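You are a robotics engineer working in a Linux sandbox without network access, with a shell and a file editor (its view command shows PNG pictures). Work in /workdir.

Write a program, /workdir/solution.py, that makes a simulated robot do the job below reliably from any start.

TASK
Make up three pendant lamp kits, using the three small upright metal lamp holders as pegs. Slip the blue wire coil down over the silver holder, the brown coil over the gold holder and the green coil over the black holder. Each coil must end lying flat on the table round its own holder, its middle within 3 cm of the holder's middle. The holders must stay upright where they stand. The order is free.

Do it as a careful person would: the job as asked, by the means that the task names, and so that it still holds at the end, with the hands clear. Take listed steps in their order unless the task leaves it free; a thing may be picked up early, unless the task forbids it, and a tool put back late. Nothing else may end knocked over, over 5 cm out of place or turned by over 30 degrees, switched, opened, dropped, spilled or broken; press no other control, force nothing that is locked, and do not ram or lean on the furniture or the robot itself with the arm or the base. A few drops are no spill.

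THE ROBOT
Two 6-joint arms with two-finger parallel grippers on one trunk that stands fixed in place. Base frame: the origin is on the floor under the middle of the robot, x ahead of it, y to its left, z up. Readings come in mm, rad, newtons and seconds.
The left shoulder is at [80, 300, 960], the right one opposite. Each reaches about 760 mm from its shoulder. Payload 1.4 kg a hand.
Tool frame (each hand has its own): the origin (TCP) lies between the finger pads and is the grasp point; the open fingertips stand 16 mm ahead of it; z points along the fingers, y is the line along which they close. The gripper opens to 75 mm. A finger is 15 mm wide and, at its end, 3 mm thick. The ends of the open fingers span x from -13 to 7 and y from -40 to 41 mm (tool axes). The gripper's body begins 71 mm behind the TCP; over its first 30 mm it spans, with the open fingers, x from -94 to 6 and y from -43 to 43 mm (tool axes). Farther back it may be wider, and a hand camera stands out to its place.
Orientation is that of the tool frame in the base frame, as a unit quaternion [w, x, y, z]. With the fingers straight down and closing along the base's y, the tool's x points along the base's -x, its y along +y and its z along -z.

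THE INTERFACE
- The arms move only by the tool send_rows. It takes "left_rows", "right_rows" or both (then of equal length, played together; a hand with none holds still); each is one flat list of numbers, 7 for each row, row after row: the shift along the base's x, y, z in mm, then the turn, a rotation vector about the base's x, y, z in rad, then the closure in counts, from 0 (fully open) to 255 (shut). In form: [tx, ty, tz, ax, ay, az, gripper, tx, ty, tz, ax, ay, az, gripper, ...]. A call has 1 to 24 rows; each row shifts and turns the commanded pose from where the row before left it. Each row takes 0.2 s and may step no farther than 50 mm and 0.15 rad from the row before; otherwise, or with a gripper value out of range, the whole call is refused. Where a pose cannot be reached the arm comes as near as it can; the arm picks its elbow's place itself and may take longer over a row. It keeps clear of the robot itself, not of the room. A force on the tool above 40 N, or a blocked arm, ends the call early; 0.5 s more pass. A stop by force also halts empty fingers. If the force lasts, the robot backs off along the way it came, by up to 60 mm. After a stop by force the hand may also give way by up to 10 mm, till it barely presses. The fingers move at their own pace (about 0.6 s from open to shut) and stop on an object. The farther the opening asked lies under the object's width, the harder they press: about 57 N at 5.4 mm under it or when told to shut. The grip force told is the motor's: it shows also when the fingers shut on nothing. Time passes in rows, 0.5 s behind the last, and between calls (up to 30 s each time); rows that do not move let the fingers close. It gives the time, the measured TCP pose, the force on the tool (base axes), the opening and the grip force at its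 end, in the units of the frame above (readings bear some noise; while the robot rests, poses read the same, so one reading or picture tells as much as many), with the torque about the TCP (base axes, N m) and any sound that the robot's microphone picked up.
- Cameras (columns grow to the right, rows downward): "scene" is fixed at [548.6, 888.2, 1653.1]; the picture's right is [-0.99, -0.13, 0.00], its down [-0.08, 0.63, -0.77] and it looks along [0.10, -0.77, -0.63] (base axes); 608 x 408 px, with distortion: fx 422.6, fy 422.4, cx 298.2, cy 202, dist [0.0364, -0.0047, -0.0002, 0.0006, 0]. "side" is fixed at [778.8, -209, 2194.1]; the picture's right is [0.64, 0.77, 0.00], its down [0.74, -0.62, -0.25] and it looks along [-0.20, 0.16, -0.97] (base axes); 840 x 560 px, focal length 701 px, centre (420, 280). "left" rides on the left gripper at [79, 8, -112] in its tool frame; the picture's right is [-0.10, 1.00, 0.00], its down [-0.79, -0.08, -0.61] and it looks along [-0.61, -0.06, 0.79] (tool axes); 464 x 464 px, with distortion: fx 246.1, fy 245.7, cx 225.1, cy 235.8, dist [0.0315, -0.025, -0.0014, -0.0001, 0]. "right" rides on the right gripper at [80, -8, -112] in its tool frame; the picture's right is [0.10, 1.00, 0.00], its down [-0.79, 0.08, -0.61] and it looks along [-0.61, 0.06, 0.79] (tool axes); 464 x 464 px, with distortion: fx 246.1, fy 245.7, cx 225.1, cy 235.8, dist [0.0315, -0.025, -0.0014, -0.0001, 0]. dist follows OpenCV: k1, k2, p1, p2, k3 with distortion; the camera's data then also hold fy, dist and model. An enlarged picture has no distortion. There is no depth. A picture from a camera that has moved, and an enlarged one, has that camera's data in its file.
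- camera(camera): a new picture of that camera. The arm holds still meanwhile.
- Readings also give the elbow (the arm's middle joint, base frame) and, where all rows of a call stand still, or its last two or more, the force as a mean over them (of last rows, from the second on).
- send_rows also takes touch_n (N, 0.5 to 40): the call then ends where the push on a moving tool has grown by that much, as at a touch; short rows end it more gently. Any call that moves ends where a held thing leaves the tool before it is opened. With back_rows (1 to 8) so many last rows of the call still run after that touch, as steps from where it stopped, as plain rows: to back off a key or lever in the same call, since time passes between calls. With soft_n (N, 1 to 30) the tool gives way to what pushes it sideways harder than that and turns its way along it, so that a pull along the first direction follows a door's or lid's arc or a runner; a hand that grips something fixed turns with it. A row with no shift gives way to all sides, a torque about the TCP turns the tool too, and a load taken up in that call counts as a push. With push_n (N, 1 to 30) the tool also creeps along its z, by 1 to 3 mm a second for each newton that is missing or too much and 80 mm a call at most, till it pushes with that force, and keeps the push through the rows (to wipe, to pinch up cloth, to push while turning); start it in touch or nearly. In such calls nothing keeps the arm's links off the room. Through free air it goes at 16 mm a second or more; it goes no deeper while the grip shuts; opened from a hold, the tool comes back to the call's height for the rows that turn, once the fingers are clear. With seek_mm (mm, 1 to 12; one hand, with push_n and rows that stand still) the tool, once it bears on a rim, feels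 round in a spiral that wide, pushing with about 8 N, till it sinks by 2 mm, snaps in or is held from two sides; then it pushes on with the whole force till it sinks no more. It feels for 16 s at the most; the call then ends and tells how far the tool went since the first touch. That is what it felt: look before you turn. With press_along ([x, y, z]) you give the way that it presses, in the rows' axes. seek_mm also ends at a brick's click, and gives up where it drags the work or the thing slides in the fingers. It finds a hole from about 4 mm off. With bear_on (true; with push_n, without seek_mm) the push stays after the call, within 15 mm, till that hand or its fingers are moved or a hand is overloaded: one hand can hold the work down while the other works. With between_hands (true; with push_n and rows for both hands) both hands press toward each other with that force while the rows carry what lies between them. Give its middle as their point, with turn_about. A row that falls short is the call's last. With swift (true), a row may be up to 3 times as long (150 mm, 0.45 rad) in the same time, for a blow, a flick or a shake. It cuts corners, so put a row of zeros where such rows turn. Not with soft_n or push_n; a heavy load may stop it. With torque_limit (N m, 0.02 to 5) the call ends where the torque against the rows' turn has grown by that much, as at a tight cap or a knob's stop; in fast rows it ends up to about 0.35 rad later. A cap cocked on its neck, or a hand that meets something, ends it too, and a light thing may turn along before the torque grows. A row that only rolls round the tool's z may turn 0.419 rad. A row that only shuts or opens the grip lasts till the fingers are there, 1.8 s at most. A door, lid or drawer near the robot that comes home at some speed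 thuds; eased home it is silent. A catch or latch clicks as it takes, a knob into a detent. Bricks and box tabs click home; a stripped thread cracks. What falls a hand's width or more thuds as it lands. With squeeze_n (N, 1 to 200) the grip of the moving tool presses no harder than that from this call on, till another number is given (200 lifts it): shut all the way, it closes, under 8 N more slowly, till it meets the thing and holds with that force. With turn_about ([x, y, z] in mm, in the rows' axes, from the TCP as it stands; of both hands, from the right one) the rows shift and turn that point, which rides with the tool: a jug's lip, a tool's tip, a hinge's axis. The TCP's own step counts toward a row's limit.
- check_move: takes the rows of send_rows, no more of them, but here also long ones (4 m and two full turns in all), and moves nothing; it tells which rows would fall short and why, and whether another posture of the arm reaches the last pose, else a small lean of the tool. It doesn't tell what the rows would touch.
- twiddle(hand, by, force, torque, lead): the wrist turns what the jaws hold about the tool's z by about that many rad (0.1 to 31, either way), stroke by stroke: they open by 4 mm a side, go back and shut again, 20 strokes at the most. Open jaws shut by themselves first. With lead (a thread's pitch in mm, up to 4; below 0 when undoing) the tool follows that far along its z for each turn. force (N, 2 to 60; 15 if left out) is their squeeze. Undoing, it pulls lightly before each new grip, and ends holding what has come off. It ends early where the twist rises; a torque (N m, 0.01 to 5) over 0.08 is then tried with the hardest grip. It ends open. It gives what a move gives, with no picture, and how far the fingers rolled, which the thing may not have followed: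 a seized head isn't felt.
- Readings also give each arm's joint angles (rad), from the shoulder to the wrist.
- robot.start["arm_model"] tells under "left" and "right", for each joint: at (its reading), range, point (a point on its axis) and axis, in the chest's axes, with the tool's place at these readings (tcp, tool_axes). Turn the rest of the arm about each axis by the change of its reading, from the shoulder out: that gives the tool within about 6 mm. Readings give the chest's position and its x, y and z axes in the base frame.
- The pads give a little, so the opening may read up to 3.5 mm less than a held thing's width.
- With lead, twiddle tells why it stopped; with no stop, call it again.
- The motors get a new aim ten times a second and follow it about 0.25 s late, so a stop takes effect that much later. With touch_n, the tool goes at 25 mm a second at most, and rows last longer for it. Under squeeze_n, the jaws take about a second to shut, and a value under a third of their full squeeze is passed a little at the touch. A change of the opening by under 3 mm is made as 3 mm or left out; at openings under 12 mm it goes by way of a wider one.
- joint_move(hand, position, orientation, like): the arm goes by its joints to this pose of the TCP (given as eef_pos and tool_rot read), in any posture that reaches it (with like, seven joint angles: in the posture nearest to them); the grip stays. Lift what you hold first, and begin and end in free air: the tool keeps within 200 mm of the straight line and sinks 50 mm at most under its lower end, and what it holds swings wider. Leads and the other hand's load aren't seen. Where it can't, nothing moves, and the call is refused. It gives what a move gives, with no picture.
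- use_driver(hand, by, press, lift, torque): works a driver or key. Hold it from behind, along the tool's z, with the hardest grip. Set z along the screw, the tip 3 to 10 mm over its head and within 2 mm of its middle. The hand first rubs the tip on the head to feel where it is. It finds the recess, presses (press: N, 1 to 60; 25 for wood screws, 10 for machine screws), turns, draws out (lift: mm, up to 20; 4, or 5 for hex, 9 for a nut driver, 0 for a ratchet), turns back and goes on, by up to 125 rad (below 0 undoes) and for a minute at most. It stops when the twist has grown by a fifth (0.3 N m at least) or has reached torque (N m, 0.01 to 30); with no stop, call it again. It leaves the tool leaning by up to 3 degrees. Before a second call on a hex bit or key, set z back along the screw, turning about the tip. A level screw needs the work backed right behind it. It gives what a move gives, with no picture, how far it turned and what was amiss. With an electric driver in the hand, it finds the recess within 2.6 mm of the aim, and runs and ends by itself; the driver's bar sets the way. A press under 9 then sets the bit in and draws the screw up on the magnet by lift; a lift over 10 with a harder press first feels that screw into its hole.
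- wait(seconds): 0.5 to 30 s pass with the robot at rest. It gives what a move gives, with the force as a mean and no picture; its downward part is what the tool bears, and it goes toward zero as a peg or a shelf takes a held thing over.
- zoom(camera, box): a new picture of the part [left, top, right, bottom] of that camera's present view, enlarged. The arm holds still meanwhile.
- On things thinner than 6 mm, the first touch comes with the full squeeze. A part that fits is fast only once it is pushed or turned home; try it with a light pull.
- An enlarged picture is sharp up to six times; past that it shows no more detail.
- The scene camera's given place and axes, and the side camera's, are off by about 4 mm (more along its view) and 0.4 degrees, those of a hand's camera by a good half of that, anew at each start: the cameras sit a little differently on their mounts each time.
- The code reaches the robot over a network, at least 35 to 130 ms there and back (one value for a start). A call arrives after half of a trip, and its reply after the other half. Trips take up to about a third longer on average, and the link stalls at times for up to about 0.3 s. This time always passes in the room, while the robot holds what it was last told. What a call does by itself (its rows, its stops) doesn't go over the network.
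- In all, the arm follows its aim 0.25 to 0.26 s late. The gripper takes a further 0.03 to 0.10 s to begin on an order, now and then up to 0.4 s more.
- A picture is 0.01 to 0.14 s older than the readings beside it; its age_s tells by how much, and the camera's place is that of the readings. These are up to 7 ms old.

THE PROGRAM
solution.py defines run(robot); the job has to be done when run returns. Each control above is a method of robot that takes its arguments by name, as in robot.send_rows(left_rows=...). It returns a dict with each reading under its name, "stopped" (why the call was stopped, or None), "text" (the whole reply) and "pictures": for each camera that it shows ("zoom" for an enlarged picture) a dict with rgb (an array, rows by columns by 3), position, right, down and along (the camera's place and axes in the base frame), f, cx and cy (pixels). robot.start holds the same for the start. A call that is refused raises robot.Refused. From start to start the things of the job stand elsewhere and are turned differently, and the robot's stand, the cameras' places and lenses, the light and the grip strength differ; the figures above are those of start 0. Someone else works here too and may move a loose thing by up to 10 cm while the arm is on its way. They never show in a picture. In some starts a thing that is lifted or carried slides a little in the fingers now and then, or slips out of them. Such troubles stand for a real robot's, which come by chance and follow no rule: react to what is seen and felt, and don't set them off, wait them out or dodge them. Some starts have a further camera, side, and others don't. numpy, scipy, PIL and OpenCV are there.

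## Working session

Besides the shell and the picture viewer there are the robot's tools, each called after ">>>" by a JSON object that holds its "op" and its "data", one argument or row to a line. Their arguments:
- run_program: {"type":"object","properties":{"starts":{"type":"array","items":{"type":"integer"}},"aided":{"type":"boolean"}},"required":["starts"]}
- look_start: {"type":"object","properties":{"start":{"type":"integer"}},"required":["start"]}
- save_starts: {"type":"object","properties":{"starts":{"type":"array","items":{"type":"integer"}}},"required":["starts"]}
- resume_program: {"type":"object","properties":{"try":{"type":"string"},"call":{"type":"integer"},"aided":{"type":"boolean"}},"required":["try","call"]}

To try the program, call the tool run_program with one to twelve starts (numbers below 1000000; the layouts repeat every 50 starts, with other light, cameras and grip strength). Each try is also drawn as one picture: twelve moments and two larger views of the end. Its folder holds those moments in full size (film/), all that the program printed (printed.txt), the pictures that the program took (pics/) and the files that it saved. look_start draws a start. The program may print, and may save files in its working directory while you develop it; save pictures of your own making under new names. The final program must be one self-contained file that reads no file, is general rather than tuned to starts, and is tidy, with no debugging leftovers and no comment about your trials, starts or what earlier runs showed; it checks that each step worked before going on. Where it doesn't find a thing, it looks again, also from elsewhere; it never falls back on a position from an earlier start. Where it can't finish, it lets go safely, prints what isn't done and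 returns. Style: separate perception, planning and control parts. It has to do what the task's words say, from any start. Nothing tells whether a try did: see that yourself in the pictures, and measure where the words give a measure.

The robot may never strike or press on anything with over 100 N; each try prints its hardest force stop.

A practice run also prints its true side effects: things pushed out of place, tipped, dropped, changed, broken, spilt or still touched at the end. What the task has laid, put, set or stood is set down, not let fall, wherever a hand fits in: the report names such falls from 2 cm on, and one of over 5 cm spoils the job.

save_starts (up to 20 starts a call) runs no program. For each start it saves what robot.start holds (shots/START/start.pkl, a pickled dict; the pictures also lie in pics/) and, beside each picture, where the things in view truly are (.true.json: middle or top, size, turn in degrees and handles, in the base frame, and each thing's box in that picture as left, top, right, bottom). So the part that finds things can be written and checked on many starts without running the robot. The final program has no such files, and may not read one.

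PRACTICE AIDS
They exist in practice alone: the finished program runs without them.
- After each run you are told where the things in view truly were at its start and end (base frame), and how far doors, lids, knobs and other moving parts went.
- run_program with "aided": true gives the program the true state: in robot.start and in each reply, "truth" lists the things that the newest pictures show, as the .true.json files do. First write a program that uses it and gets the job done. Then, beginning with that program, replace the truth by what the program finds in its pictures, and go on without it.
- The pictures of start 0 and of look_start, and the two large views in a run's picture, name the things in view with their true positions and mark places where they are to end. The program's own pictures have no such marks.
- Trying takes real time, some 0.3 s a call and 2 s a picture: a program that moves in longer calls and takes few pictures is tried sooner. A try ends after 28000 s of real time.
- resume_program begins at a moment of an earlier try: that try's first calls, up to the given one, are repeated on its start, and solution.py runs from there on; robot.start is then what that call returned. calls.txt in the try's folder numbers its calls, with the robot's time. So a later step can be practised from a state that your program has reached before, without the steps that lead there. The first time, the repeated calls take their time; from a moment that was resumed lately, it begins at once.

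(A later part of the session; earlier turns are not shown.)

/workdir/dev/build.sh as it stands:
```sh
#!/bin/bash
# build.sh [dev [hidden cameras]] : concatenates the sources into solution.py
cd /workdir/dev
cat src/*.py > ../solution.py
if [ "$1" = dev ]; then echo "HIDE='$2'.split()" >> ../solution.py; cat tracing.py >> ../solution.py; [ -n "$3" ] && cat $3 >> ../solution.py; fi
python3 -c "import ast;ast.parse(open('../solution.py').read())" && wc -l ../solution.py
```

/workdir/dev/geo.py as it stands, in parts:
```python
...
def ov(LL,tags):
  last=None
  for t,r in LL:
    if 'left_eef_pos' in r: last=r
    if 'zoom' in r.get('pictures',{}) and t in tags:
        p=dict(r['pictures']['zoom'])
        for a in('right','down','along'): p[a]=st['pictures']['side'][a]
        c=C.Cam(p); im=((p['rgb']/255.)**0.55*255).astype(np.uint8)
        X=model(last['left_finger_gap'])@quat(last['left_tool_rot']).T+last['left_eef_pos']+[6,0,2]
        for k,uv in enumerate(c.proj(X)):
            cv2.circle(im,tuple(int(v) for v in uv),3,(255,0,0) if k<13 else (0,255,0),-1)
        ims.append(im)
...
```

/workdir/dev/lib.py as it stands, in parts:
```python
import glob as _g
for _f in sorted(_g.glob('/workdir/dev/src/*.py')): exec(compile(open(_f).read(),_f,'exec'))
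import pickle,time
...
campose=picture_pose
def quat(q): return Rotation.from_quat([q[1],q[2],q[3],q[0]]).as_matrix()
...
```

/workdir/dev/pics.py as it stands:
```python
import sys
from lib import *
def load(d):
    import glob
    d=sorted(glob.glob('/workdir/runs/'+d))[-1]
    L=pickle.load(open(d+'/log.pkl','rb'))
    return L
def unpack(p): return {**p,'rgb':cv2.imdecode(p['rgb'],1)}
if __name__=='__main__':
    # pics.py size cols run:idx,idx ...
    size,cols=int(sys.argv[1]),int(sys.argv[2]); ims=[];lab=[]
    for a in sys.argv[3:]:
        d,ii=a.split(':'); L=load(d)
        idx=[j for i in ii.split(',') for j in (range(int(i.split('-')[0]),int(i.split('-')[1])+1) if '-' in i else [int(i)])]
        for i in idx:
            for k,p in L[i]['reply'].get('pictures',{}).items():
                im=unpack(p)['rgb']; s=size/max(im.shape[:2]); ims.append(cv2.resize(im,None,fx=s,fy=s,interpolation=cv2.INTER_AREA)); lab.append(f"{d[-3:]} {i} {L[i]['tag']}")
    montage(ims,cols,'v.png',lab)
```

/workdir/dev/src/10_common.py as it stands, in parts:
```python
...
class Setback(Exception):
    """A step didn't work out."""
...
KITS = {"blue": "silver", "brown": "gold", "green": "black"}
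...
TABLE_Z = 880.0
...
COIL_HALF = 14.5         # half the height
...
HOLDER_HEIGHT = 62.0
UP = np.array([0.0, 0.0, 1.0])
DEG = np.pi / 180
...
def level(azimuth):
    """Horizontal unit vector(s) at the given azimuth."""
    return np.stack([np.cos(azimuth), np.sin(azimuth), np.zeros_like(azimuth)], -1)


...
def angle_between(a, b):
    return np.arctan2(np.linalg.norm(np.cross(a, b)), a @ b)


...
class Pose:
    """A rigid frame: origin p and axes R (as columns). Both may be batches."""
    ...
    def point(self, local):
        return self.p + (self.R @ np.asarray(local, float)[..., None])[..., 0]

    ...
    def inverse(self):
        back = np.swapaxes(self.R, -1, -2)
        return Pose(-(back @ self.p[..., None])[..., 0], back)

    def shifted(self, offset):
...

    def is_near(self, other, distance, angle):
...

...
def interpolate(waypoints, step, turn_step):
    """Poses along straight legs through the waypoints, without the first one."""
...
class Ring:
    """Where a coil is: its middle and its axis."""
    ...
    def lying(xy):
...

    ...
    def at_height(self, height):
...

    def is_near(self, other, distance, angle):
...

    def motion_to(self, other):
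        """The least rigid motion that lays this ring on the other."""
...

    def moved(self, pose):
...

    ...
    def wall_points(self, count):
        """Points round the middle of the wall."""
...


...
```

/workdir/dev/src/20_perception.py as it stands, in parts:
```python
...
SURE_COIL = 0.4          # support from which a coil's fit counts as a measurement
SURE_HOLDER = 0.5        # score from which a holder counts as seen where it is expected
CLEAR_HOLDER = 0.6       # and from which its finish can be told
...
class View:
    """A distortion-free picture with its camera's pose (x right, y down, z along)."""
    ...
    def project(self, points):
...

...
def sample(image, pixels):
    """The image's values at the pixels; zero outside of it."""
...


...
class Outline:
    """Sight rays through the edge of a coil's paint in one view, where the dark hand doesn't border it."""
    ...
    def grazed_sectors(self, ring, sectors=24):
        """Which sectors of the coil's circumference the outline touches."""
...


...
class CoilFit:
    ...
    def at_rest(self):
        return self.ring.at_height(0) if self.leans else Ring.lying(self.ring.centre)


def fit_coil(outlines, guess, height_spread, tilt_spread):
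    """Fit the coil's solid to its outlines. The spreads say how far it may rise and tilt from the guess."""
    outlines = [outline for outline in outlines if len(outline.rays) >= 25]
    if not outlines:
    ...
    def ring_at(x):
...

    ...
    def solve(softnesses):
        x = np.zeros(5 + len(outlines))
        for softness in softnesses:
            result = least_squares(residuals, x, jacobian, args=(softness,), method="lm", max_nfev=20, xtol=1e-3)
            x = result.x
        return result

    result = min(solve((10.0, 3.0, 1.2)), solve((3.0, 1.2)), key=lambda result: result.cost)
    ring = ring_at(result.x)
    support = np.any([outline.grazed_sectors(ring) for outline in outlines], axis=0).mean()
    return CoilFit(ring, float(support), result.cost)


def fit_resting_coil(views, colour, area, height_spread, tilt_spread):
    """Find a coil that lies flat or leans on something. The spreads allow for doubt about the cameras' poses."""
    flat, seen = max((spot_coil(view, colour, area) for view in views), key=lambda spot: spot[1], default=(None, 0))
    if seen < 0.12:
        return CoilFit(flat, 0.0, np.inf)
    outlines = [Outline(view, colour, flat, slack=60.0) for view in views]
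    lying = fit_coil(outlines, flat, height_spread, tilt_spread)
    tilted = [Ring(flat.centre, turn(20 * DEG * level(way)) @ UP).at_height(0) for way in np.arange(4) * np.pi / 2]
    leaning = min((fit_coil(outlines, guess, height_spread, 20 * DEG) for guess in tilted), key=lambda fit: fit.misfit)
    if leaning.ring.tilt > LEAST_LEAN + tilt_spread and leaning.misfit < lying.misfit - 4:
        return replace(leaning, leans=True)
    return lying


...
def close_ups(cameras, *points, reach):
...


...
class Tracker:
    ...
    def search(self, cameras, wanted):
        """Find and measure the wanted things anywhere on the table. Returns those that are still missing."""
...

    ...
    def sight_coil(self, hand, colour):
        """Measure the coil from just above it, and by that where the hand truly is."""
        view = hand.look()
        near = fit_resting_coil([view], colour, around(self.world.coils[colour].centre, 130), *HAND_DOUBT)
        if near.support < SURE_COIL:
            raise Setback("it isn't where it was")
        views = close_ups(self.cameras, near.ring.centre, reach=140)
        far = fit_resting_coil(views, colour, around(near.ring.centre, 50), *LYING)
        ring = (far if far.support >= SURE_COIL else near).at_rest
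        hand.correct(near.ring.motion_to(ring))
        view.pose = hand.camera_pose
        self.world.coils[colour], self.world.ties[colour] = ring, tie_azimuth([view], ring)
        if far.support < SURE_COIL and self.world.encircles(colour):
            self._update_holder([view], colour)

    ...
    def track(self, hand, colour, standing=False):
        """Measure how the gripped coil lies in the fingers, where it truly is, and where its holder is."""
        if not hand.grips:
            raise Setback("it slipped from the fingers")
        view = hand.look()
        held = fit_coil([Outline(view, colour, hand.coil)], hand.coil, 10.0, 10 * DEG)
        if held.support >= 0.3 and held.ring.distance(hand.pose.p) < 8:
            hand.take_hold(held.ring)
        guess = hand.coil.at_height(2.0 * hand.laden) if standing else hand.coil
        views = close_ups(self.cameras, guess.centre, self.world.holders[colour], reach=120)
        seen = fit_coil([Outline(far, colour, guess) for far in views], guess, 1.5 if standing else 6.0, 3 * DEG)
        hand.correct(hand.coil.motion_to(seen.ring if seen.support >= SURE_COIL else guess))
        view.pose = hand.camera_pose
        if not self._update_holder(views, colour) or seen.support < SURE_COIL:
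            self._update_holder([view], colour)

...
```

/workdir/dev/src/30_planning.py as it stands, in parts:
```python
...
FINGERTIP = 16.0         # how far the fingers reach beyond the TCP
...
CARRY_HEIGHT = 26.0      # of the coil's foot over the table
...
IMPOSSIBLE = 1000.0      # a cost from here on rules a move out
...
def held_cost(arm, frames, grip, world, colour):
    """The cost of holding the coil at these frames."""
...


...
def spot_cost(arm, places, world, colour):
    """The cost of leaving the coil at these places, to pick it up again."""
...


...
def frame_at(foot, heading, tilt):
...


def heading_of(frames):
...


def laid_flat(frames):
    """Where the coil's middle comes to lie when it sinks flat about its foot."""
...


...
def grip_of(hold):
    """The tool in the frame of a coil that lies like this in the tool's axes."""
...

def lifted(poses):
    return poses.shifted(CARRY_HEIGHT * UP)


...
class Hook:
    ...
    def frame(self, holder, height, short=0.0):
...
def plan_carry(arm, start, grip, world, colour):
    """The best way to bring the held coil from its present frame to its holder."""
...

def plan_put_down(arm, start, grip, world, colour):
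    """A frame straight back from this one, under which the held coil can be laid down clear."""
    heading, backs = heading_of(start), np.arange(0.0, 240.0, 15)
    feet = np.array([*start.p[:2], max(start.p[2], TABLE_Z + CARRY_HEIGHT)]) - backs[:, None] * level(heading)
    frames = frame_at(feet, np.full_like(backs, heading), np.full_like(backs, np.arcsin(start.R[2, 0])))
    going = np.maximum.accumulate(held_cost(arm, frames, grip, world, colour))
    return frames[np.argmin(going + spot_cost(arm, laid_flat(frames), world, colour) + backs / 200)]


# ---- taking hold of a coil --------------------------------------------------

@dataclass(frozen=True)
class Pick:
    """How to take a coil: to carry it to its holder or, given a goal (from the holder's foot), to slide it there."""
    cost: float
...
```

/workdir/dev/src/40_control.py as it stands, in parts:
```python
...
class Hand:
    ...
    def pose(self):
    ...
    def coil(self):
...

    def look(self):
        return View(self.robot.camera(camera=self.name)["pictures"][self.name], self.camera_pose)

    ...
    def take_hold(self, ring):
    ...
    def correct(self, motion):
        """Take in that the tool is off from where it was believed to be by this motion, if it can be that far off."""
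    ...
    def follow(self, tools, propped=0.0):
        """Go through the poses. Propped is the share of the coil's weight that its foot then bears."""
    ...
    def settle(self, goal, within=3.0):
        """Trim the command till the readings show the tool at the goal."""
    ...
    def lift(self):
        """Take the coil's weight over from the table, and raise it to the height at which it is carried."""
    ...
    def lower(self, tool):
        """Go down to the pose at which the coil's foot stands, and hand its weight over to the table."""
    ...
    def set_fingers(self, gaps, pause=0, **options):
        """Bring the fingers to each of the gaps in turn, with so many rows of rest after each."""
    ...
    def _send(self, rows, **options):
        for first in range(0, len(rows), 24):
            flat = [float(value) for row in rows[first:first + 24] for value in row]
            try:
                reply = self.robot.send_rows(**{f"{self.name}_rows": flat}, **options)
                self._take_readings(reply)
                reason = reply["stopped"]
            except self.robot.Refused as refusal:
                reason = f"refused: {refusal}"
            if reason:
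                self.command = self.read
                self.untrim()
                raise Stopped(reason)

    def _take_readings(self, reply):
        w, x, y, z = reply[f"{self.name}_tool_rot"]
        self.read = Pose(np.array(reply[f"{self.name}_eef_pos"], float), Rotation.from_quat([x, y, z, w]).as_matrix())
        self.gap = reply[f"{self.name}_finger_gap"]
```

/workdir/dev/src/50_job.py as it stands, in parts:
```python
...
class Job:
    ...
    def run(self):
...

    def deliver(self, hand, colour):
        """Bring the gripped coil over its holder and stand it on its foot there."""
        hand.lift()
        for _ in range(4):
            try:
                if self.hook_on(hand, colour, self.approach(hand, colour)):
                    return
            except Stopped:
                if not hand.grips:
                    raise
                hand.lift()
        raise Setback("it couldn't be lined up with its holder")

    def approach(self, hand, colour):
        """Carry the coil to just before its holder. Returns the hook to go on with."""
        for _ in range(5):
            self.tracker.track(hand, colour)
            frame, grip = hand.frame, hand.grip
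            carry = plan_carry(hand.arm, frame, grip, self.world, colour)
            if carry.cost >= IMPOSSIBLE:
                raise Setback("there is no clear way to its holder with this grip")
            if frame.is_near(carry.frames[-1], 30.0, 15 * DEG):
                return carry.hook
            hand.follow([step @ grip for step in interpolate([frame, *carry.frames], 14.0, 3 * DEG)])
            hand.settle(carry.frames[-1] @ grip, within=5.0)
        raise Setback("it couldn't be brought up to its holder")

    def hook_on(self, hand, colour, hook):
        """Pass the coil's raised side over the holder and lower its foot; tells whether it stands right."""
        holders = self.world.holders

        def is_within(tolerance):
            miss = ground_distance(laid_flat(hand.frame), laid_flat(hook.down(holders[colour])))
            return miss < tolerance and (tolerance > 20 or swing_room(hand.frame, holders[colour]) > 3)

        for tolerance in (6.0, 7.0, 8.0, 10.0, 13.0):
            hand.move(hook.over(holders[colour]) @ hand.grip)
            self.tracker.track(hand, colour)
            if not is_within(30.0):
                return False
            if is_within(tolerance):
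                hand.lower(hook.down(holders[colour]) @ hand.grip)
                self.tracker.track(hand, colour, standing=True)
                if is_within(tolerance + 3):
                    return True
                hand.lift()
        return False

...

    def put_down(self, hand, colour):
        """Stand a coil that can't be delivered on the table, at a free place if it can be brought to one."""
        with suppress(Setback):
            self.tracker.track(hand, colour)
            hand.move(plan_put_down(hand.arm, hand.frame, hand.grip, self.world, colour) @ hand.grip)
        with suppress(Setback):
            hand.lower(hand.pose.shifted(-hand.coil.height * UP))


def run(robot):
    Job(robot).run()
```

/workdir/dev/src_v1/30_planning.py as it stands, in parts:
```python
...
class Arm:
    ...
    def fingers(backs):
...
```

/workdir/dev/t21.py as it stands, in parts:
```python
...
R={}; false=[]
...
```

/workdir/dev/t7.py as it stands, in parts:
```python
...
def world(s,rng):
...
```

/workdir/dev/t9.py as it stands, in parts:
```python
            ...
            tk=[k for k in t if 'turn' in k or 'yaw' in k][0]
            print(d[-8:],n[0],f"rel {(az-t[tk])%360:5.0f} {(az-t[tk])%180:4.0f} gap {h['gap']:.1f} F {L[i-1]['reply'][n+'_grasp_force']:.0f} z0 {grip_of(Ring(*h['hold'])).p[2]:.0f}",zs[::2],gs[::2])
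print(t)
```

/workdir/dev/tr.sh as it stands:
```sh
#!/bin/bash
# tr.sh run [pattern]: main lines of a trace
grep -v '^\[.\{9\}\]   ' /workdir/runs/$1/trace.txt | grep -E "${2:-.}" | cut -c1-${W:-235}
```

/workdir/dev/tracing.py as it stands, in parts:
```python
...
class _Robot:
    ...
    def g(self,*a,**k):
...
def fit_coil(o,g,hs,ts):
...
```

```bash
cd /workdir/dev; cat > t22.py <<'E'
from pics import *
import glob
# replay the in-hand fits from a nominal grip, slid along the fingers by several amounts
for d in sys.argv[1:]:
    L=load(d); first=None
    for i,e in enumerate(L):
        if e['tag']=='lift' and L[i-1]['tag'] in('take','close'): first=None
        if e['call']!='camera' or e['tag']!='track': continue
        n=e['kw']['camera']; h=e['state']['hands'][n]; pose=Pose(*h['pose'])
        if first is None: first=Ring(*h['hold'])
        st=L[0]['reply']; mount=Pose(np.array(st[n+'_eef_pos']),quat(st[n+'_tool_rot'])).inverse()@campose(st['pictures'][n])
        v=View(unpack(e['reply']['pictures'][n]),pose@mount); g=first.moved(pose)
        col=max(KITS,key=lambda c:sample(v.paint[c],v.project(g.wall_points(60))).sum())
        o=Outline(v,col,g,slack=60.); out=[]
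        for s in (0,14,28):
            f=fit_coil([o],Ring(g.centre+s*pose.R[:,2],g.normal),10.,10*DEG); G=grip_of(f.ring.moved(pose.inverse()))
            out.append(f'sup {f.support:.2f} mis {f.misfit:3.0f} {np.round(G.p)} {angle_between(f.ring.normal,g.normal)/DEG:2.0f}')
        print(d[-3:],i,col[:2],len(o.rays),' | '.join(out))
E
python3 t22.py 008_start2 007_start13 007_start19 | cut -c1-170
```

```text
rt2 29 bl 244 sup 0.33 mis  30 [22. -4. 19.] 17 | sup 0.83 mis   8 [18.  5. 42.]  1 | sup 0.83 mis   8 [18.  6. 43.]  1
rt2 34 bl 230 sup 0.79 mis  12 [17.  6. 45.]  1 | sup 0.79 mis   9 [17.  6. 45.]  1 | sup 0.83 mis   8 [17.  6. 45.]  1
rt2 39 bl 218 sup 0.29 mis  26 [ 46. -16.   2.] 25 | sup 0.83 mis   9 [16.  6. 44.]  1 | sup 0.83 mis   8 [16.  6. 45.]  1
rt2 44 bl 224 sup 0.71 mis  15 [13.  7. 43.]  4 | sup 0.71 mis  13 [13.  7. 43.]  4 | sup 0.71 mis  12 [13.  7. 43.]  4
rt2 51 bl 211 sup 0.29 mis  30 [ 25. -13.  20.] 29 | sup 0.79 mis   9 [16.  7. 44.]  3 | sup 0.79 mis   8 [16.  7. 44.]  3
rt2 56 bl 246 sup 0.38 mis  23 [ 36. -15. -19.] 14 | sup 0.92 mis  11 [17.  8. 45.]  4 | sup 0.92 mis  11 [17.  8. 45.]  4
rt2 63 bl 246 sup 0.96 mis  14 [17.  8. 44.]  4 | sup 0.96 mis  13 [17.  8. 45.]  4 | sup 0.96 mis  12 [17.  8. 45.]  4
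rt2 68 bl 243 sup 0.46 mis  27 [23.  4. 31.] 17 | sup 0.75 mis  18 [19.  8. 41.]  6 | sup 0.83 mis  17 [19.  8. 43.]  5
rt2 74 bl 235 sup 0.33 mis  29 [ 23. -12.  19.] 28 | sup 0.88 mis  12 [18.  8. 44.]  4 | sup 0.88 mis  11 [18.  8. 44.]  4
rt2 77 bl 240 sup 0.38 mis  24 [ 39. -15. -18.] 15 | sup 0.92 mis  13 [17.  8. 44.]  4 | sup 0.92 mis  12 [17.  8. 45.]  4
rt2 81 bl 233 sup 0.29 mis  27 [ 43. -21. -12.] 21 | sup 0.92 mis  11 [17.  8. 45.]  4 | sup 0.92 mis  10 [17.  8. 46.]  3
rt2 86 bl 221 sup 0.54 mis  24 [ 32. -12. -18.] 14 | sup 0.83 mis  11 [16.  7. 45.]  4 | sup 0.83 mis  10 [16.  7. 45.]  4
rt2 89 bl 222 sup 0.46 mis  26 [ 33. -12. -17.] 14 | sup 0.88 mis  12 [16.  7. 45.]  4 | sup 0.88 mis  11 [16.  7. 45.]  4
rt2 95 bl 219 sup 0.46 mis  27 [ 32. -14. -17.] 14 | sup 0.75 mis  15 [17.  9. 46.]  5 | sup 0.75 mis  15 [17.  9. 46.]  5
rt2 102 bl 200 sup 0.08 mis   7 [ 46. -76. -86.] 17 | sup 0.75 mis  12 [17.  8. 45.]  5 | sup 0.75 mis  12 [17.  8. 45.]  5
rt2 105 bl 204 sup 0.42 mis  27 [ 33. -11. -15.] 14 | sup 0.75 mis  11 [17.  8. 45.]  5 | sup 0.75 mis  10 [17.  8. 45.]  5
rt2 110 bl 205 sup 0.08 mis   7 [ 46. -77. -86.] 18 | sup 0.83 mis  16 [17.  9. 45.]  6 | sup 0.83 mis  15 [17.  9. 46.]  6
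rt2 116 bl 202 sup 0.50 mis  25 [ 31. -13. -15.] 14 | sup 0.88 mis   9 [16.  8. 43.]  7 | sup 0.88 mis   8 [16.  8. 43.]  7
rt2 119 bl 203 sup 0.50 mis  26 [ 30. -11. -14.] 15 | sup 0.83 mis  10 [17.  8. 44.]  7 | sup 0.83 mis   9 [17.  8. 44.]  6
rt2 160 gr 235 sup 0.75 mis   9 [17.  4. 21.]  2 | sup 0.71 mis  10 [17.  4. 21.]  2 | sup 0.71 mis  12 [17.  4. 22.]  2
rt2 165 gr 237 sup 0.88 mis  10 [17.  1. 19.]  3 | sup 0.88 mis  11 [17.  2. 19.]  3 | sup 0.88 mis  13 [17.  2. 20.]  3
rt2 170 gr 231 sup 0.88 mis   8 [17.  1. 18.]  3 | sup 0.88 mis   9 [17.  1. 18.]  3 | sup 0.83 mis  11 [17.  2. 18.]  3
rt2 175 gr 213 sup 0.83 mis   7 [16.  1. 19.]  3 | sup 0.83 mis   7 [16.  1. 19.]  3 | sup 0.83 mis   9 [16.  2. 20.]  3
rt2 204 br 220 sup 0.71 mis  11 [17. -1. 17.]  1 | sup 0.71 mis  12 [16. -1. 17.]  1 | sup 0.75 mis  15 [15. -3. 21.]  1
rt2 209 br 241 sup 0.75 mis  16 [15. -3. 20.]  1 | sup 0.75 mis  16 [15. -3. 20.]  1 | sup 0.75 mis  17 [15. -4. 20.]  1
rt2 217 br 219 sup 0.83 mis  15 [15. -3. 19.]  1 | sup 0.83 mis  15 [15. -3. 20.]  1 | sup 0.83 mis  16 [15. -3. 20.]  1
rt2 222 br 248 sup 0.71 mis  18 [16. -3. 20.]  1 | sup 0.71 mis  18 [16. -4. 20.]  1 | sup 0.71 mis  19 [16. -4. 20.]  1
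t13 42 gr 247 sup 0.79 mis   9 [18.  2. 19.]  0 | sup 0.79 mis  10 [18.  2. 20.]  0 | sup 0.83 mis  13 [18.  2. 20.]  0
t13 47 gr 236 sup 0.88 mis   9 [18.  1. 19.]  1 | sup 0.88 mis   9 [18.  1. 19.]  1 | sup 0.88 mis  11 [18.  1. 19.]  1
t13 51 gr 229 sup 0.75 mis  10 [18.  1. 19.]  0 | sup 0.75 mis  10 [18.  1. 19.]  0 | sup 0.75 mis  12 [18.  1. 19.]  0
t13 56 gr 202 sup 0.67 mis  11 [17.  1. 19.]  0 | sup 0.67 mis  11 [17.  1. 19.]  0 | sup 0.71 mis  13 [17.  1. 19.]  0
t13 76 bl 246 sup 0.79 mis  10 [16.  8. 12.]  1 | sup 0.79 mis  11 [16.  8. 12.]  1 | sup 0.79 mis  15 [16.  8. 13.]  1
t13 81 bl 247 sup 0.75 mis  10 [15.  8. 13.]  1 | sup 0.75 mis  11 [15.  8. 14.]  1 | sup 0.75 mis  13 [15.  8. 14.]  0
t13 86 bl 243 sup 0.75 mis  10 [15.  8. 12.]  1 | sup 0.75 mis  11 [15.  8. 14.]  0 | sup 0.75 mis  13 [15.  8. 14.]  0
t13 91 bl 204 sup 0.71 mis  10 [14.  8. 14.]  1 | sup 0.67 mis  10 [14.  8. 15.]  1 | sup 0.67 mis  12 [13.  9. 16.]  1
t13 113 br 228 sup 0.71 mis   9 [19.  9. 16.]  1 | sup 0.71 mis  10 [19.  9. 17.]  2 | sup 0.71 mis  14 [19.  9. 18.]  2
t13 136 br 227 sup 0.79 mis   8 [13. -7. 21.]  2 | sup 0.79 mis   9 [13. -8. 22.]  2 | sup 0.79 mis  12 [13. -8. 22.]  2
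t13 142 br 209 sup 0.75 mis   9 [14. -8. 21.]  2 | sup 0.75 mis  10 [14. -8. 22.]  2 | sup 0.75 mis  11 [14. -8. 22.]  2
t13 147 br 233 sup 0.83 mis   9 [14. -7. 21.]  2 | sup 0.83 mis   9 [14. -8. 21.]  2 | sup 0.83 mis  11 [14. -8. 21.]  2
t13 152 br 238 sup 0.75 mis  11 [15. -7. 20.]  2 | sup 0.79 mis  12 [15. -7. 20.]  2 | sup 0.75 mis  13 [14. -8. 20.]  2
t19 22 bl 215 sup 0.79 mis   7 [ 16. -14.  14.]  0 | sup 0.79 mis   8 [ 16. -14.  15.]  0 | sup 0.33 mis  37 [ 40.  21. -47.] 34
t19 27 bl 215 sup 0.79 mis   6 [ 15. -15.  16.]  1 | sup 0.79 mis   7 [ 15. -15.  16.]  1 | sup 0.79 mis   9 [ 15. -15.  16.]  1
t19 32 bl 212 sup 0.75 mis   7 [ 15. -14.  15.]  0 | sup 0.75 mis   7 [ 15. -14.  15.]  1 | sup 0.75 mis  10 [ 15. -14.  15.]  1
t19 37 bl 237 sup 0.71 mis   7 [ 15. -14.  15.]  1 | sup 0.17 mis  21 [ 74. -76. -14.] 36 | sup 0.29 mis  25 [ 72. -78.  -6.] 40
t19 57 gr 243 sup 0.96 mis  12 [14. -8. 16.]  0 | sup 0.96 mis  13 [14. -8. 16.]  0 | sup 0.92 mis  16 [14. -9. 17.]  1
t19 62 gr 240 sup 0.92 mis  13 [14. -9. 17.]  0 | sup 0.92 mis  13 [14. -9. 18.]  0 | sup 0.92 mis  15 [14. -9. 18.]  1
t19 69 gr 237 sup 0.88 mis  13 [14. -9. 17.]  0 | sup 0.88 mis  13 [14. -9. 17.]  0 | sup 0.88 mis  15 [14. -9. 18.]  0
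t19 74 gr 231 sup 0.92 mis  13 [14. -9. 18.]  1 | sup 0.92 mis  13 [14. -9. 18.]  1 | sup 0.92 mis  15 [14. -9. 18.]  1
t19 125 br 219 sup 0.71 mis  10 [19.  9. 15.]  3 | sup 0.75 mis  10 [18.  9. 15.]  3 | sup 0.75 mis  12 [18.  9. 15.]  3
```

```bash
cd /workdir/dev; python3 - <<'E'
from pics import *
L=load('008_start2')
for i in (27,28,29,30,31,32):
    r=L[i]['reply']; print(i,L[i]['call'],r.get('time'),r.get('left_grasp_force'),r.get('left_finger_gap'),r.get('text','')[:200].replace('\n',' | '))
import glob
for d in sorted(glob.glob('../runs/00[678]*')):
    L=load(d.split('/')[-1])
    for i,e in enumerate(L):
        if e['call']=='send_rows':
            n=[k for k in e['kw']][0].split('_')[0]
            if e['kw'][n+'_rows'][-1]==255 and e['reply'][n+'_grasp_force']<45: print(d,i,e['tag'],e['reply'][n+'_grasp_force'],e['reply'][n+'_finger_gap'])
E
sed -n 26,34p ../runs/008_start2/calls.txt | cut -c1-150
```

```text
27 send_rows 37.6 56.2 22.4 time: 37.6 | left_eef_pos: [399.1, 199.5, 896.9] | left_tool_rot: [0.058, 0.582, 0.811, -0.029] | left_wrist_force: [2.3, -0.7, 6.5] | left_mean force: [2.64, -0.55, 5.89] | left_ft_torque: [-0.1, 0.16, 0.0] | le
28 send_rows 39.4 0.1 25.5 time: 39.4 | left_eef_pos: [403.7, 199.4, 922.9] | left_tool_rot: [0.062, 0.581, 0.811, -0.025] | left_wrist_force: [0.6, 0.4, -3.3] | left_ft_torque: [-0.08, 0.1, 0.05] | left_finger_gap: 25.5 | left_grasp_force
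29 camera None None None taken
30 zoom None None None 4.55 times; it has an f, cx and cy of its own
31 zoom None None None 2.33 times; it has an f, cx and cy of its own
32 send_rows 46.5 56.1 21.6 time: 46.5 | left_eef_pos: [608.4, 291.8, 941.9] | left_tool_rot: [0.297, 0.647, 0.693, 0.112] | left_wrist_force: [-6.4, -1.2, -5.4] | left_ft_torque: [-0.01, 0.34, 0.07] | left_finger_gap: 21.6 | left_grasp_for
../runs/006_start18 116 approach 41.1 0.0
../runs/006_start18 117 let_go 41.1 0.0
../runs/006_start18 118 transit 40.9 0.0
../runs/008_start2 28 lift 0.1 25.5
26 36.4 s send_rows
27 37.6 s send_rows
28 39.4 s send_rows
29 39.4 s camera
30 40.1 s zoom
31 40.2 s zoom
32 46.5 s send_rows
33 47.2 s send_rows
34 47.3 s camera
```

```bash
cd /workdir/dev; cat > ed.py <<'E'
def sub(f,a,b):
    f='/workdir/dev/src/'+{'c':'10_common.py','p':'20_perception.py','l':'30_planning.py','h':'40_control.py','j':'50_job.py'}[f]
    s=open(f).read(); assert s.count(a)==1,(f,s.count(a),a); open(f,'w').write(s.replace(a,b))
def between(f,a,b,new):
    f='/workdir/dev/src/'+{'c':'10_common.py','p':'20_perception.py','l':'30_planning.py','h':'40_control.py','j':'50_job.py'}[f]
    s=open(f).read(); assert s.count(a)==1,(f,s.count(a),a); i=s.index(a); j=s.index(b,i+1) if b else len(s); open(f,'w').write(s[:i]+new+s[j:])
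E
python3 - <<'E'
from ed import *
sub('p','''SURE_HOLDER = 0.5 ''','''CLEAR_COIL = 0.6         # and from which it counts where the coil may have slid in the fingers
SURE_HOLDER = 0.5 ''')
sub('p','''        return self.ring.at_height(0) if self.leans else Ring.lying(self.ring.centre)
''','''        return self.ring.at_height(0) if self.leans else Ring.lying(self.ring.centre)


def best_fit(fits):
    return max(fits, key=lambda fit: fit.support - fit.misfit / 60)
''')
between('p','''            x = result.x
        return result
''','''def fit_resting_coil''','''            x = result.x
        ring = ring_at(x)
        support = np.any([outline.grazed_sectors(ring) for outline in outlines], axis=0).mean()
        return CoilFit(ring, float(support), result.cost)

    return best_fit([solve((10.0, 3.0, 1.2)), solve((3.0, 1.2))])


def fit_held_coil(views, colour, guesses, height_spread, tilt_spread):
    outlines = [Outline(view, colour, guesses[0], slack=60.0) for view in views]
    return best_fit(fit_coil(outlines, guess, height_spread, tilt_spread) for guess in guesses)


''')
sub('p',"leaning = min((fit_coil(outlines, guess, height_spread, 20 * DEG) for guess in tilted), key=lambda fit: fit.misfit)","leaning = best_fit(fit_coil(outlines, guess, height_spread, 20 * DEG) for guess in tilted)")
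between('p','''        if not hand.grips:
''','''        view.pose = hand.camera_pose
        if not self._update_holder''','''        if not hand.holds_fast():
            raise Setback("it slipped from the fingers")
        view = hand.look()
        guesses = [hand.hold.moved(hand.pose.shifted(slid * hand.pose.R[:, 2])) for slid in (0.0, 14.0, 28.0)]
        held = fit_held_coil([view], colour, guesses, 10.0, 10 * DEG)
        guesses = [held.ring] if held.support >= CLEAR_COIL else guesses
        guesses = [guess.at_height(2.0 * hand.laden) for guess in guesses] if standing else guesses
        views = close_ups(self.cameras, guesses[0].centre, self.world.holders[colour], reach=120)
        seen = fit_held_coil(views, colour, guesses, 1.5 if standing else 6.0, 3 * DEG)
        if held.support >= CLEAR_COIL:
            hand.take_hold(held.ring)
            hand.correct(held.ring.motion_to(seen.ring if seen.support >= SURE_COIL else guesses[0]))
        elif seen.support >= SURE_COIL:
            hand.take_hold(seen.ring)
        else:
            raise Setback("it can't be made out in the fingers")
''')
sub('h','''    def look(self):''','''    def holds_fast(self):
        """Whether the coil is in the fingers. If they read slack, it is sliding: feel whether they catch it."""
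        if self.grips and self.squeeze < 3:
            self.set_fingers([0.0], pause=3)
        return self.grips

    def look(self):''')
sub('h','''        self.gap = reply[f"{self.name}_finger_gap"]
''','''        self.gap, self.squeeze = reply[f"{self.name}_finger_gap"], reply[f"{self.name}_grasp_force"]
''')
between('l','def plan_put_down','# ---- taking hold','''def plan_put_down(arm, start, grip, world, colour):
    """The held coil's way, up as need be and then straight back, to over a place where it can be laid down clear."""
    heading, backs, ways = heading_of(start), np.arange(0.0, 240.0, 15), []
    for height in np.maximum(start.p[2] - TABLE_Z, (0.0, CARRY_HEIGHT, HOLDER_HEIGHT + 20)):
        feet = np.array([*start.p[:2], TABLE_Z + height]) - backs[:, None] * level(heading)
        frames = frame_at(feet, np.full_like(backs, heading), np.full_like(backs, np.arcsin(start.R[2, 0])))
        going = np.maximum.accumulate(held_cost(arm, frames, grip, world, colour))
        going += IMPOSSIBLE * (backs > 0) * (height < CARRY_HEIGHT / 2)
        costs = going + spot_cost(arm, laid_flat(frames), world, colour) + backs / 200 + height / 100
        ways.append((costs.min(), [frames[0], frames[np.argmin(costs)]]))
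    return min(ways, key=lambda way: way[0])[1]


''')
sub('l','''def lifted(poses):''','''def is_shallow(grip):
    """Whether the fingertips reach less than halfway down the wall."""
    return grip.point([0.0, 0.0, FINGERTIP])[2] > COIL_HALF


def lifted(poses):''')
between('j','    def deliver(self','    def hook_on','''    def deliver(self, hand, colour):
        """Bring the gripped coil over its holder and stand it on its foot there."""
        hand.lift()
        self.tracker.track(hand, colour)
        if is_shallow(hand.grip):
            raise Setback("it slid down in the fingers")
        for _ in range(4):
            try:
                if self.hook_on(hand, colour, self.approach(hand, colour)):
                    return
            except Stopped:
                if not hand.grips:
                    raise
                hand.lift()
                self.tracker.track(hand, colour)
        raise Setback("it couldn't be lined up with its holder")

    def carry(self, hand, colour, frames):
        grip = hand.grip
        hand.follow([frame @ grip for frame in interpolate([hand.frame, *frames], 14.0, 3 * DEG)])
        hand.settle(frames[-1] @ grip, within=5.0)
        self.tracker.track(hand, colour)

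    def approach(self, hand, colour):
        """Carry the coil to just before its holder. Returns the hook to go on with."""
        for _ in range(5):
            carry = plan_carry(hand.arm, hand.frame, hand.grip, self.world, colour)
            if carry.cost >= IMPOSSIBLE:
                raise Setback("there is no clear way to its holder with this grip")
            if hand.frame.is_near(carry.frames[-1], 30.0, 15 * DEG):
                return carry.hook
            self.carry(hand, colour, carry.frames)
        raise Setback("it couldn't be brought up to its holder")

''')
between('j','    def put_down(self','def run(robot)','''    def put_down(self, hand, colour):
        """Stand a coil that can't be delivered on the table, at a free place if it can be brought to one."""
        with suppress(Setback):
            self.carry(hand, colour, plan_put_down(hand.arm, hand.frame, hand.grip, self.world, colour))
        with suppress(Setback):
            hand.lower(hand.pose.shifted(-hand.coil.height * UP))


''')
E
./build.sh dev
```

```text
1756 ../solution.py
```

>>> {"op": "run_program", "data": {
  "starts": [2,3,6,8,13,19],
  "aided": true
}}

```text
start 2: the program ran to its end; ended at 288 s after 194 calls; force stops 0; side effects: none; picture: runs/009_start2/film.png
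truly, at the start (base frame, mm): wire coil middle [464.0, 222.0, 895.0], turned -93.0 degrees; store table top [630.0, -50.0, 880.0], turned -90.0 degrees; wire coil middle [488.0, -32.0, 895.0], turned -167.0 degrees; wire coil middle [477.0, -256.0, 895.0], turned 73.0 degrees; lamp holder middle [626.0, -379.0, 911.0], turned -180.0 degrees; lamp holder middle [722.0, 321.0, 911.0], turned -180.0 degrees
truly, at the end (base frame, mm): wire coil middle [732.0, 320.0, 895.0], turned -111.0 degrees; store table top [630.0, -50.0, 880.0], turned -90.0 degrees; wire coil middle [746.0, 20.0, 895.0], turned 159.0 degrees; wire coil middle [623.0, -365.0, 895.0], turned 61.0 degrees; lamp holder middle [626.0, -379.0, 911.0], turned -180.0 degrees
A setback with the brown coil: stopped in row 7 (left hand): the held thing left the tool; the commanded pose is now the measured one.
A setback with the brown coil: stopped in row 10 (left hand): the held thing left the tool; the commanded pose is now the measured one.

start 3: the program ran to its end; ended at 255 s after 170 calls; force stops 0; side effects: none; picture: runs/009_start3/film.png
truly, at the start (base frame, mm): wire coil middle [521.0, 274.0, 895.0], turned 60.0 degrees; store table top [680.0, -100.0, 880.0], turned -90.0 degrees; wire coil middle [467.0, -84.0, 895.0], turned 99.0 degrees; wire coil middle [452.0, -311.0, 895.0], turned -19.0 degrees; lamp holder middle [627.0, -77.0, 911.0], turned -180.0 degrees; lamp holder middle [749.0, 253.0, 911.0], turned -180.0 degrees
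truly, at the end (base frame, mm): wire coil middle [762.0, 249.0, 895.0], turned 24.0 degrees; store table top [680.0, -100.0, 880.0], turned -90.0 degrees; wire coil middle [632.0, -76.0, 895.0], turned 127.0 degrees; wire coil middle [782.0, -271.0, 895.0], turned -11.0 degrees
A setback with the brown coil: stopped in row 5 (right hand): the held thing left the tool; the commanded pose is now the measured one.

start 6: the program ran to its end; ended at 219 s after 144 calls; force stops 0; side effects: none; picture: runs/009_start6/film.png
truly, at the start (base frame, mm): wire coil middle [479.0, 304.0, 895.0], turned -59.0 degrees; store table top [630.0, -50.0, 880.0], turned -90.0 degrees; wire coil middle [544.0, -50.0, 895.0], turned -163.0 degrees; wire coil middle [458.0, -296.0, 895.0], turned -85.0 degrees; lamp holder middle [690.0, 205.0, 911.0], turned -180.0 degrees
truly, at the end (base frame, mm): wire coil middle [701.0, 201.0, 895.0], turned -80.0 degrees; store table top [630.0, -50.0, 880.0], turned -90.0 degrees; wire coil middle [697.0, -6.0, 895.0], turned 152.0 degrees; wire coil middle [765.0, -250.0, 895.0], turned -102.0 degrees

start 8: the program ran to its end; ended at 232 s after 156 calls; force stops 0; side effects: none; picture: runs/009_start8/film.png
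truly, at the start (base frame, mm): wire coil middle [540.0, 209.0, 895.0], turned 177.0 degrees; store table top [680.0, -50.0, 880.0], turned -90.0 degrees; wire coil middle [543.0, -26.0, 895.0], turned 0.0 degrees; wire coil middle [474.0, -243.0, 895.0], turned 53.0 degrees; lamp holder middle [710.0, -246.0, 911.0], turned -180.0 degrees; lamp holder middle [713.0, 242.0, 911.0], turned -180.0 degrees
truly, at the end (base frame, mm): wire coil middle [727.0, 236.0, 895.0], turned 148.0 degrees; store table top [680.0, -50.0, 880.0], turned -90.0 degrees; wire coil middle [788.0, -37.0, 895.0], turned 24.0 degrees; wire coil middle [719.0, -248.0, 895.0], turned 71.0 degrees

start 13: the program ran to its end; ended at 241 s after 167 calls; force stops 0; side effects: none; picture: runs/009_start13/film.png
truly, at the start (base frame, mm): wire coil middle [469.0, 215.0, 895.0], turned -80.0 degrees; store table top [630.0, -150.0, 880.0], turned -90.0 degrees; wire coil middle [398.0, -111.0, 895.0], turned -89.0 degrees; wire coil middle [448.0, -418.0, 895.0], turned 164.0 degrees; lamp holder middle [571.0, 74.0, 911.0], turned -180.0 degrees; lamp holder middle [727.0, -374.0, 911.0], turned -180.0 degrees
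truly, at the end (base frame, mm): wire coil middle [577.0, 72.0, 895.0], turned -94.0 degrees; store table top [630.0, -150.0, 880.0], turned -90.0 degrees; wire coil middle [768.0, -94.0, 895.0], turned -89.0 degrees; wire coil middle [737.0, -362.0, 895.0], turned -180.0 degrees

start 19: the program ran to its end; ended at 236 s after 147 calls; force stops 0; side effects: none; picture: runs/009_start19/film.png
truly, at the start (base frame, mm): wire coil middle [441.0, 153.0, 895.0], turned 85.0 degrees; store table top [680.0, -100.0, 880.0], turned -90.0 degrees; wire coil middle [459.0, -63.0, 895.0], turned 24.0 degrees; wire coil middle [512.0, -273.0, 895.0], turned 168.0 degrees; lamp holder middle [592.0, 270.0, 911.0], turned -180.0 degrees; lamp holder middle [649.0, -372.0, 911.0], turned -180.0 degrees
truly, at the end (base frame, mm): wire coil middle [604.0, 275.0, 895.0], turned 67.0 degrees; store table top [680.0, -100.0, 880.0], turned -90.0 degrees; wire coil middle [822.0, -121.0, 895.0], turned 33.0 degrees; wire coil middle [663.0, -378.0, 895.0], turned -168.0 degrees; lamp holder middle [592.0, 270.0, 911.0], turned -180.0 degrees; lamp holder middle [649.0, -372.0, 911.0], turned -180.0 degrees
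```

```bash
cd /workdir/dev; W=200 ./tr.sh 009_start2 'brown|STOP|SETB|track' | sed -n '/PICK brown/,$p' | grep -v 'green\|blue'; echo;  W=200 ./tr.sh 009_start3 'brown|STOP|SETB|track' | sed -n '/PICK brown/,$p' | grep -v 'green\|blue' | head -12
```

```text
[100 136.8] PICK brown left cost 2.7 heading 36 side 1 lean 32 cant 0 goal None
[113 165.3] TOOK brown left cost 2.7 heading 36 side 1 lean 32 cant 0 goal None gap 22.1
[114 167.4] STOP/SOUND stopped in row 7 (left hand): the held thing left the tool; the commanded pose is now the measured one []
[114 167.4] lift SETBACK stopped in row 7 (left hand): the held thing left the tool; the comman
[114 167.4] deliver SETBACK stopped in row 7 (left hand): the held thing left the tool; the comman
[123 174.8] measure scene brown ['coil', 'holder'] ring [485.2 -41.9 894.5] tilt 0 h 0 err [-2.8 -2.9 -0.5] dt 0 holder [735.   18.1] RELERR [-0.8 -1. ] tie 16 hat 406 off 257 
[123 174.8] PICK brown left cost 2.7 heading 38 side 1 lean 32 cant 0 goal None
[134 199.9] TOOK brown left cost 2.7 heading 38 side 1 lean 32 cant 0 goal None gap 22.1
[138 201.9] track ring [483.3 -43.3 912.9] tilt 1 h 17 err [-2.7 -3.3 -2.1] dt 1 holder [734.8  18.1] RELERR [-0.5 -1.4] shift [-4.   4.5 -4.7] skew [-0.4  1.3 -0. ] grip [18.3 -1.8 20. ] 0.0 gap 22.1
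[139 207.3] STOP/SOUND stopped in row 10 (left hand): the held thing left the tool; the commanded pose is now the measured one []
[139 207.3] approach SETBACK stopped in row 10 (left hand): the held thing left the tool; the comma
[139 207.3] deliver SETBACK stopped in row 10 (left hand): the held thing left the tool; the comma
[148 214.9] measure scene brown ['coil', 'holder'] ring [553.6 -30.7 894.5] tilt 0 h 0 err [-2.4 -2.7 -0.5] dt 0 holder [734.8  17.9] RELERR [-0.2 -0.5] tie 0 hat 363 off 188 
[148 214.9] PICK brown left cost 3.1 heading 22 side 1 lean 40 cant 0 goal None
[162 242.1] TOOK brown left cost 3.1 heading 22 side 1 lean 40 cant 0 goal None gap 22.1
[166 244.1] track ring [552.7 -32.2 915.2] tilt 0 h 20 err [-2.3 -3.2 -1.8] dt 0 holder [734.8  18.1] RELERR [-0.1 -1.3] shift [-3.5  4.5 -3.2] skew [-0.5  1.2 -0. ] grip [18.3 -2.7 19.8] 0.01 gap 22.
[170 251.2] track ring [664.7  13.9 975.6] tilt 44 h 33 err [-2.3 -2.1 -0.4] dt -0 holder [734.6  17.9] RELERR [ 0.1 -0. ] shift [-3.5  4.5 -3.2] skew [-0.5  1.2 -0. ] grip [20.9 -1.1 20.6] 0.01 gap 2
[178 258.4] track ring [709.3  18.3 971.6] tilt 45 h 29 err [-1.7 -2.7 -0.4] dt 1 holder [735.1  17.9] RELERR [ 0.3 -0.6] shift [-3.5  4.5 -3.2] skew [-0.5  1.2 -0. ] grip [22.2 -1.7 22.2] 0.01 gap 22
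[183 264.4] track* ring [710.1  18.3 941.7] tilt 44 h -1 err [-1.9 -2.7 -0.3] dt -0 holder [735.1  17.9] RELERR [ 0.  -0.6] shift [-3.5  4.5 -3.2] skew [-0.5  1.2 -0. ] grip [18.1 -1.6 19.9] 0.01 gap 
[194 282.3] measure scene brown ['coil', 'holder'] ring [743.3  16.8 894.5] tilt 0 h 0 err [-2.7 -3.2 -0.5] dt 0 holder [735.1  18.4] RELERR [-0.8 -1.6] tie 160 hat 185 off 8 SEATED

[ 16   7.8] PICK brown right cost 0.9 heading -15 side -1 lean 16 cant 0 goal None
[ 29  40.0] TOOK brown right cost 0.9 heading -15 side -1 lean 16 cant 0 goal None gap 22.0
[ 33  41.8] track ring [472.8 -82.4 915.8] tilt 0 h 21 err [ 6.8  0.6 -1.2] dt -1 holder [634.8 -76.3] RELERR [-1.  -0.1] shift [ 5.1  0.3 -5.2] skew [-1.1 -0.8 -0. ] grip [15.2 -3.1 18.9] -0.01 gap 2
[ 34  45.8] STOP/SOUND stopped in row 5 (right hand): the held thing left the tool; the commanded pose is now the measured one []
[ 34  45.8] approach SETBACK stopped in row 5 (right hand): the held thing left the tool; the comma
[ 34  45.8] deliver SETBACK stopped in row 5 (right hand): the held thing left the tool; the comma
[ 44  55.8] measure scene brown ['coil', 'holder'] ring [483.8 -76.9 894.5] tilt 0 h 0 err [ 7.8  1.1 -0.5] dt 0 holder [634.8 -75.8] RELERR [ 0.  -0.1] tie 100 hat 454 off 151 
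[ 44  55.8] PICK brown right cost 0.9 heading -12 side -1 lean 16 cant 0 goal None
[ 56  82.6] TOOK brown right cost 0.9 heading -12 side -1 lean 16 cant 0 goal None gap 22.0
[ 60  84.4] track ring [479.1 -74.9 913.4] tilt 0 h 19 err [ 7.1  1.1 -1.6] dt 0 holder [634.5 -76.6] RELERR [-0.4  0.6] shift [ 5.4  1.2 -4.8] skew [-0.9 -0.4 -0. ] grip [15.  -3.6 15. ] -0.01 gap 22
[ 65  91.8] track ring [576.8 -81.5 966.4] tilt 32 h 34 err [ 7.8  0.5 -0.6] dt 0 holder [634.5 -76.1] RELERR [ 0.2 -0.5] shift [ 6.7  2.2 -5. ] skew [-0.8 -0.5  0. ] grip [15.9 -3.3 13.9] -0.0 gap 22
[ 71  96.8] track ring [622.6 -78.4 961.5] tilt 32 h 30 err [ 7.6  0.6 -1.5] dt 0 holder [634.5 -76.6] RELERR [0.  0.2] shift [ 7.2  2.5 -5.7] skew [-1.1 -0.7 -0.2] grip [16.2 -3.3 13.4] 0.0 gap 22.0 
```

```bash
cd /workdir/dev; cat > summ.py <<'E'
import sys,glob,re
# one line a run: final offsets, tilts, distance from the hat; setbacks and stops
for d in sorted(glob.glob('/workdir/runs/'+sys.argv[1]),key=lambda d:(d.split('/')[-1][:3],int(d.split('start')[-1]))):
    try: T=open(d+'/trace.txt').read().split('\n')
    except Exception: continue
    last={}
    for l in T:
        m=re.search(r'measure \w+ (\w+) .*tilt (\d+) h .*hat (\d+) off (\d+) ?(SEATED)?',l)
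        if m:
            dt=re.search(r'dt (-?\d+)',l); last[m[1]]=f"{m[1][:2]} off{m[4]}"+(f" hat{m[3]}" if int(m[3])<100 else '')+(f" TILT{m[2]}" if m[2]!='0' else '')+(f" dt{dt[1]}" if dt and dt[1] not in('0','-0') else '')+('' if m[5] else ' NOT')
    n=lambda p:sum(bool(re.search(p,l)) for l in T)
    print(d.split('/')[-1],' | '.join(last.values()),'picks',n('PICK'),'slides',n(r'TOOK.*goal \['),'stops',n('STOP/'),'sights',n(r'\] sight r'),'tracks',n(r'\] track\*? r'),'surveys',n(r'\] survey'),'gaps',[l.split()[-1] for l in T if 'TOOK' in l],T[-2].split(']')[-1])
E
python3 summ.py '00[89]*'
```

```text
008_start2 bl off25 | br off7 | gr off14 hat75 picks 3 slides 0 stops 0 sights 3 tracks 27 surveys 2 gaps ['22.4', '23.0', '22.1']  cpu 115
008_start18 bl off13 | br off5 | gr off6 picks 3 slides 0 stops 0 sights 3 tracks 12 surveys 1 gaps ['22.2', '22.0', '22.0']  cpu 70
009_start2 bl off10 | br off8 | gr off15 hat77 picks 5 slides 0 stops 2 sights 5 tracks 13 surveys 1 gaps ['22.1', '22.7', '22.1', '22.1', '22.1']  cpu 113
009_start3 bl off13 | br off6 | gr off15 picks 4 slides 0 stops 1 sights 4 tracks 13 surveys 1 gaps ['22.0', '22.0', '22.0', '22.0']  cpu 95
009_start6 bl off11 | br off9 | gr off9 hat83 picks 3 slides 0 stops 0 sights 3 tracks 12 surveys 1 gaps ['23.4', '22.0', '22.0']  cpu 87
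009_start8 bl off15 | br off9 | gr off9 picks 3 slides 0 stops 0 sights 5 tracks 12 surveys 1 gaps ['22.0', '22.0', '22.0']  cpu 89
009_start13 bl off7 | br off6 | gr off17 hat74 picks 3 slides 0 stops 0 sights 5 tracks 14 surveys 1 gaps ['22.4', '22.0', '22.0']  cpu 95
009_start19 bl off13 | br off5 | gr off15 picks 3 slides 0 stops 0 sights 3 tracks 12 surveys 1 gaps ['23.7', '23.0', '22.0']  cpu 89
```

```bash
cd /workdir/dev; python3 - <<'E'
import pickle,glob
print([(f.split('/')[-2],) for f in glob.glob('../shots/*/start.pkl') if 'side' not in pickle.load(open(f,'rb'))['pictures']], len(glob.glob('../shots/*/start.pkl')))
E
./build.sh dev side
```

```text
[] 20
1756 ../solution.py
```

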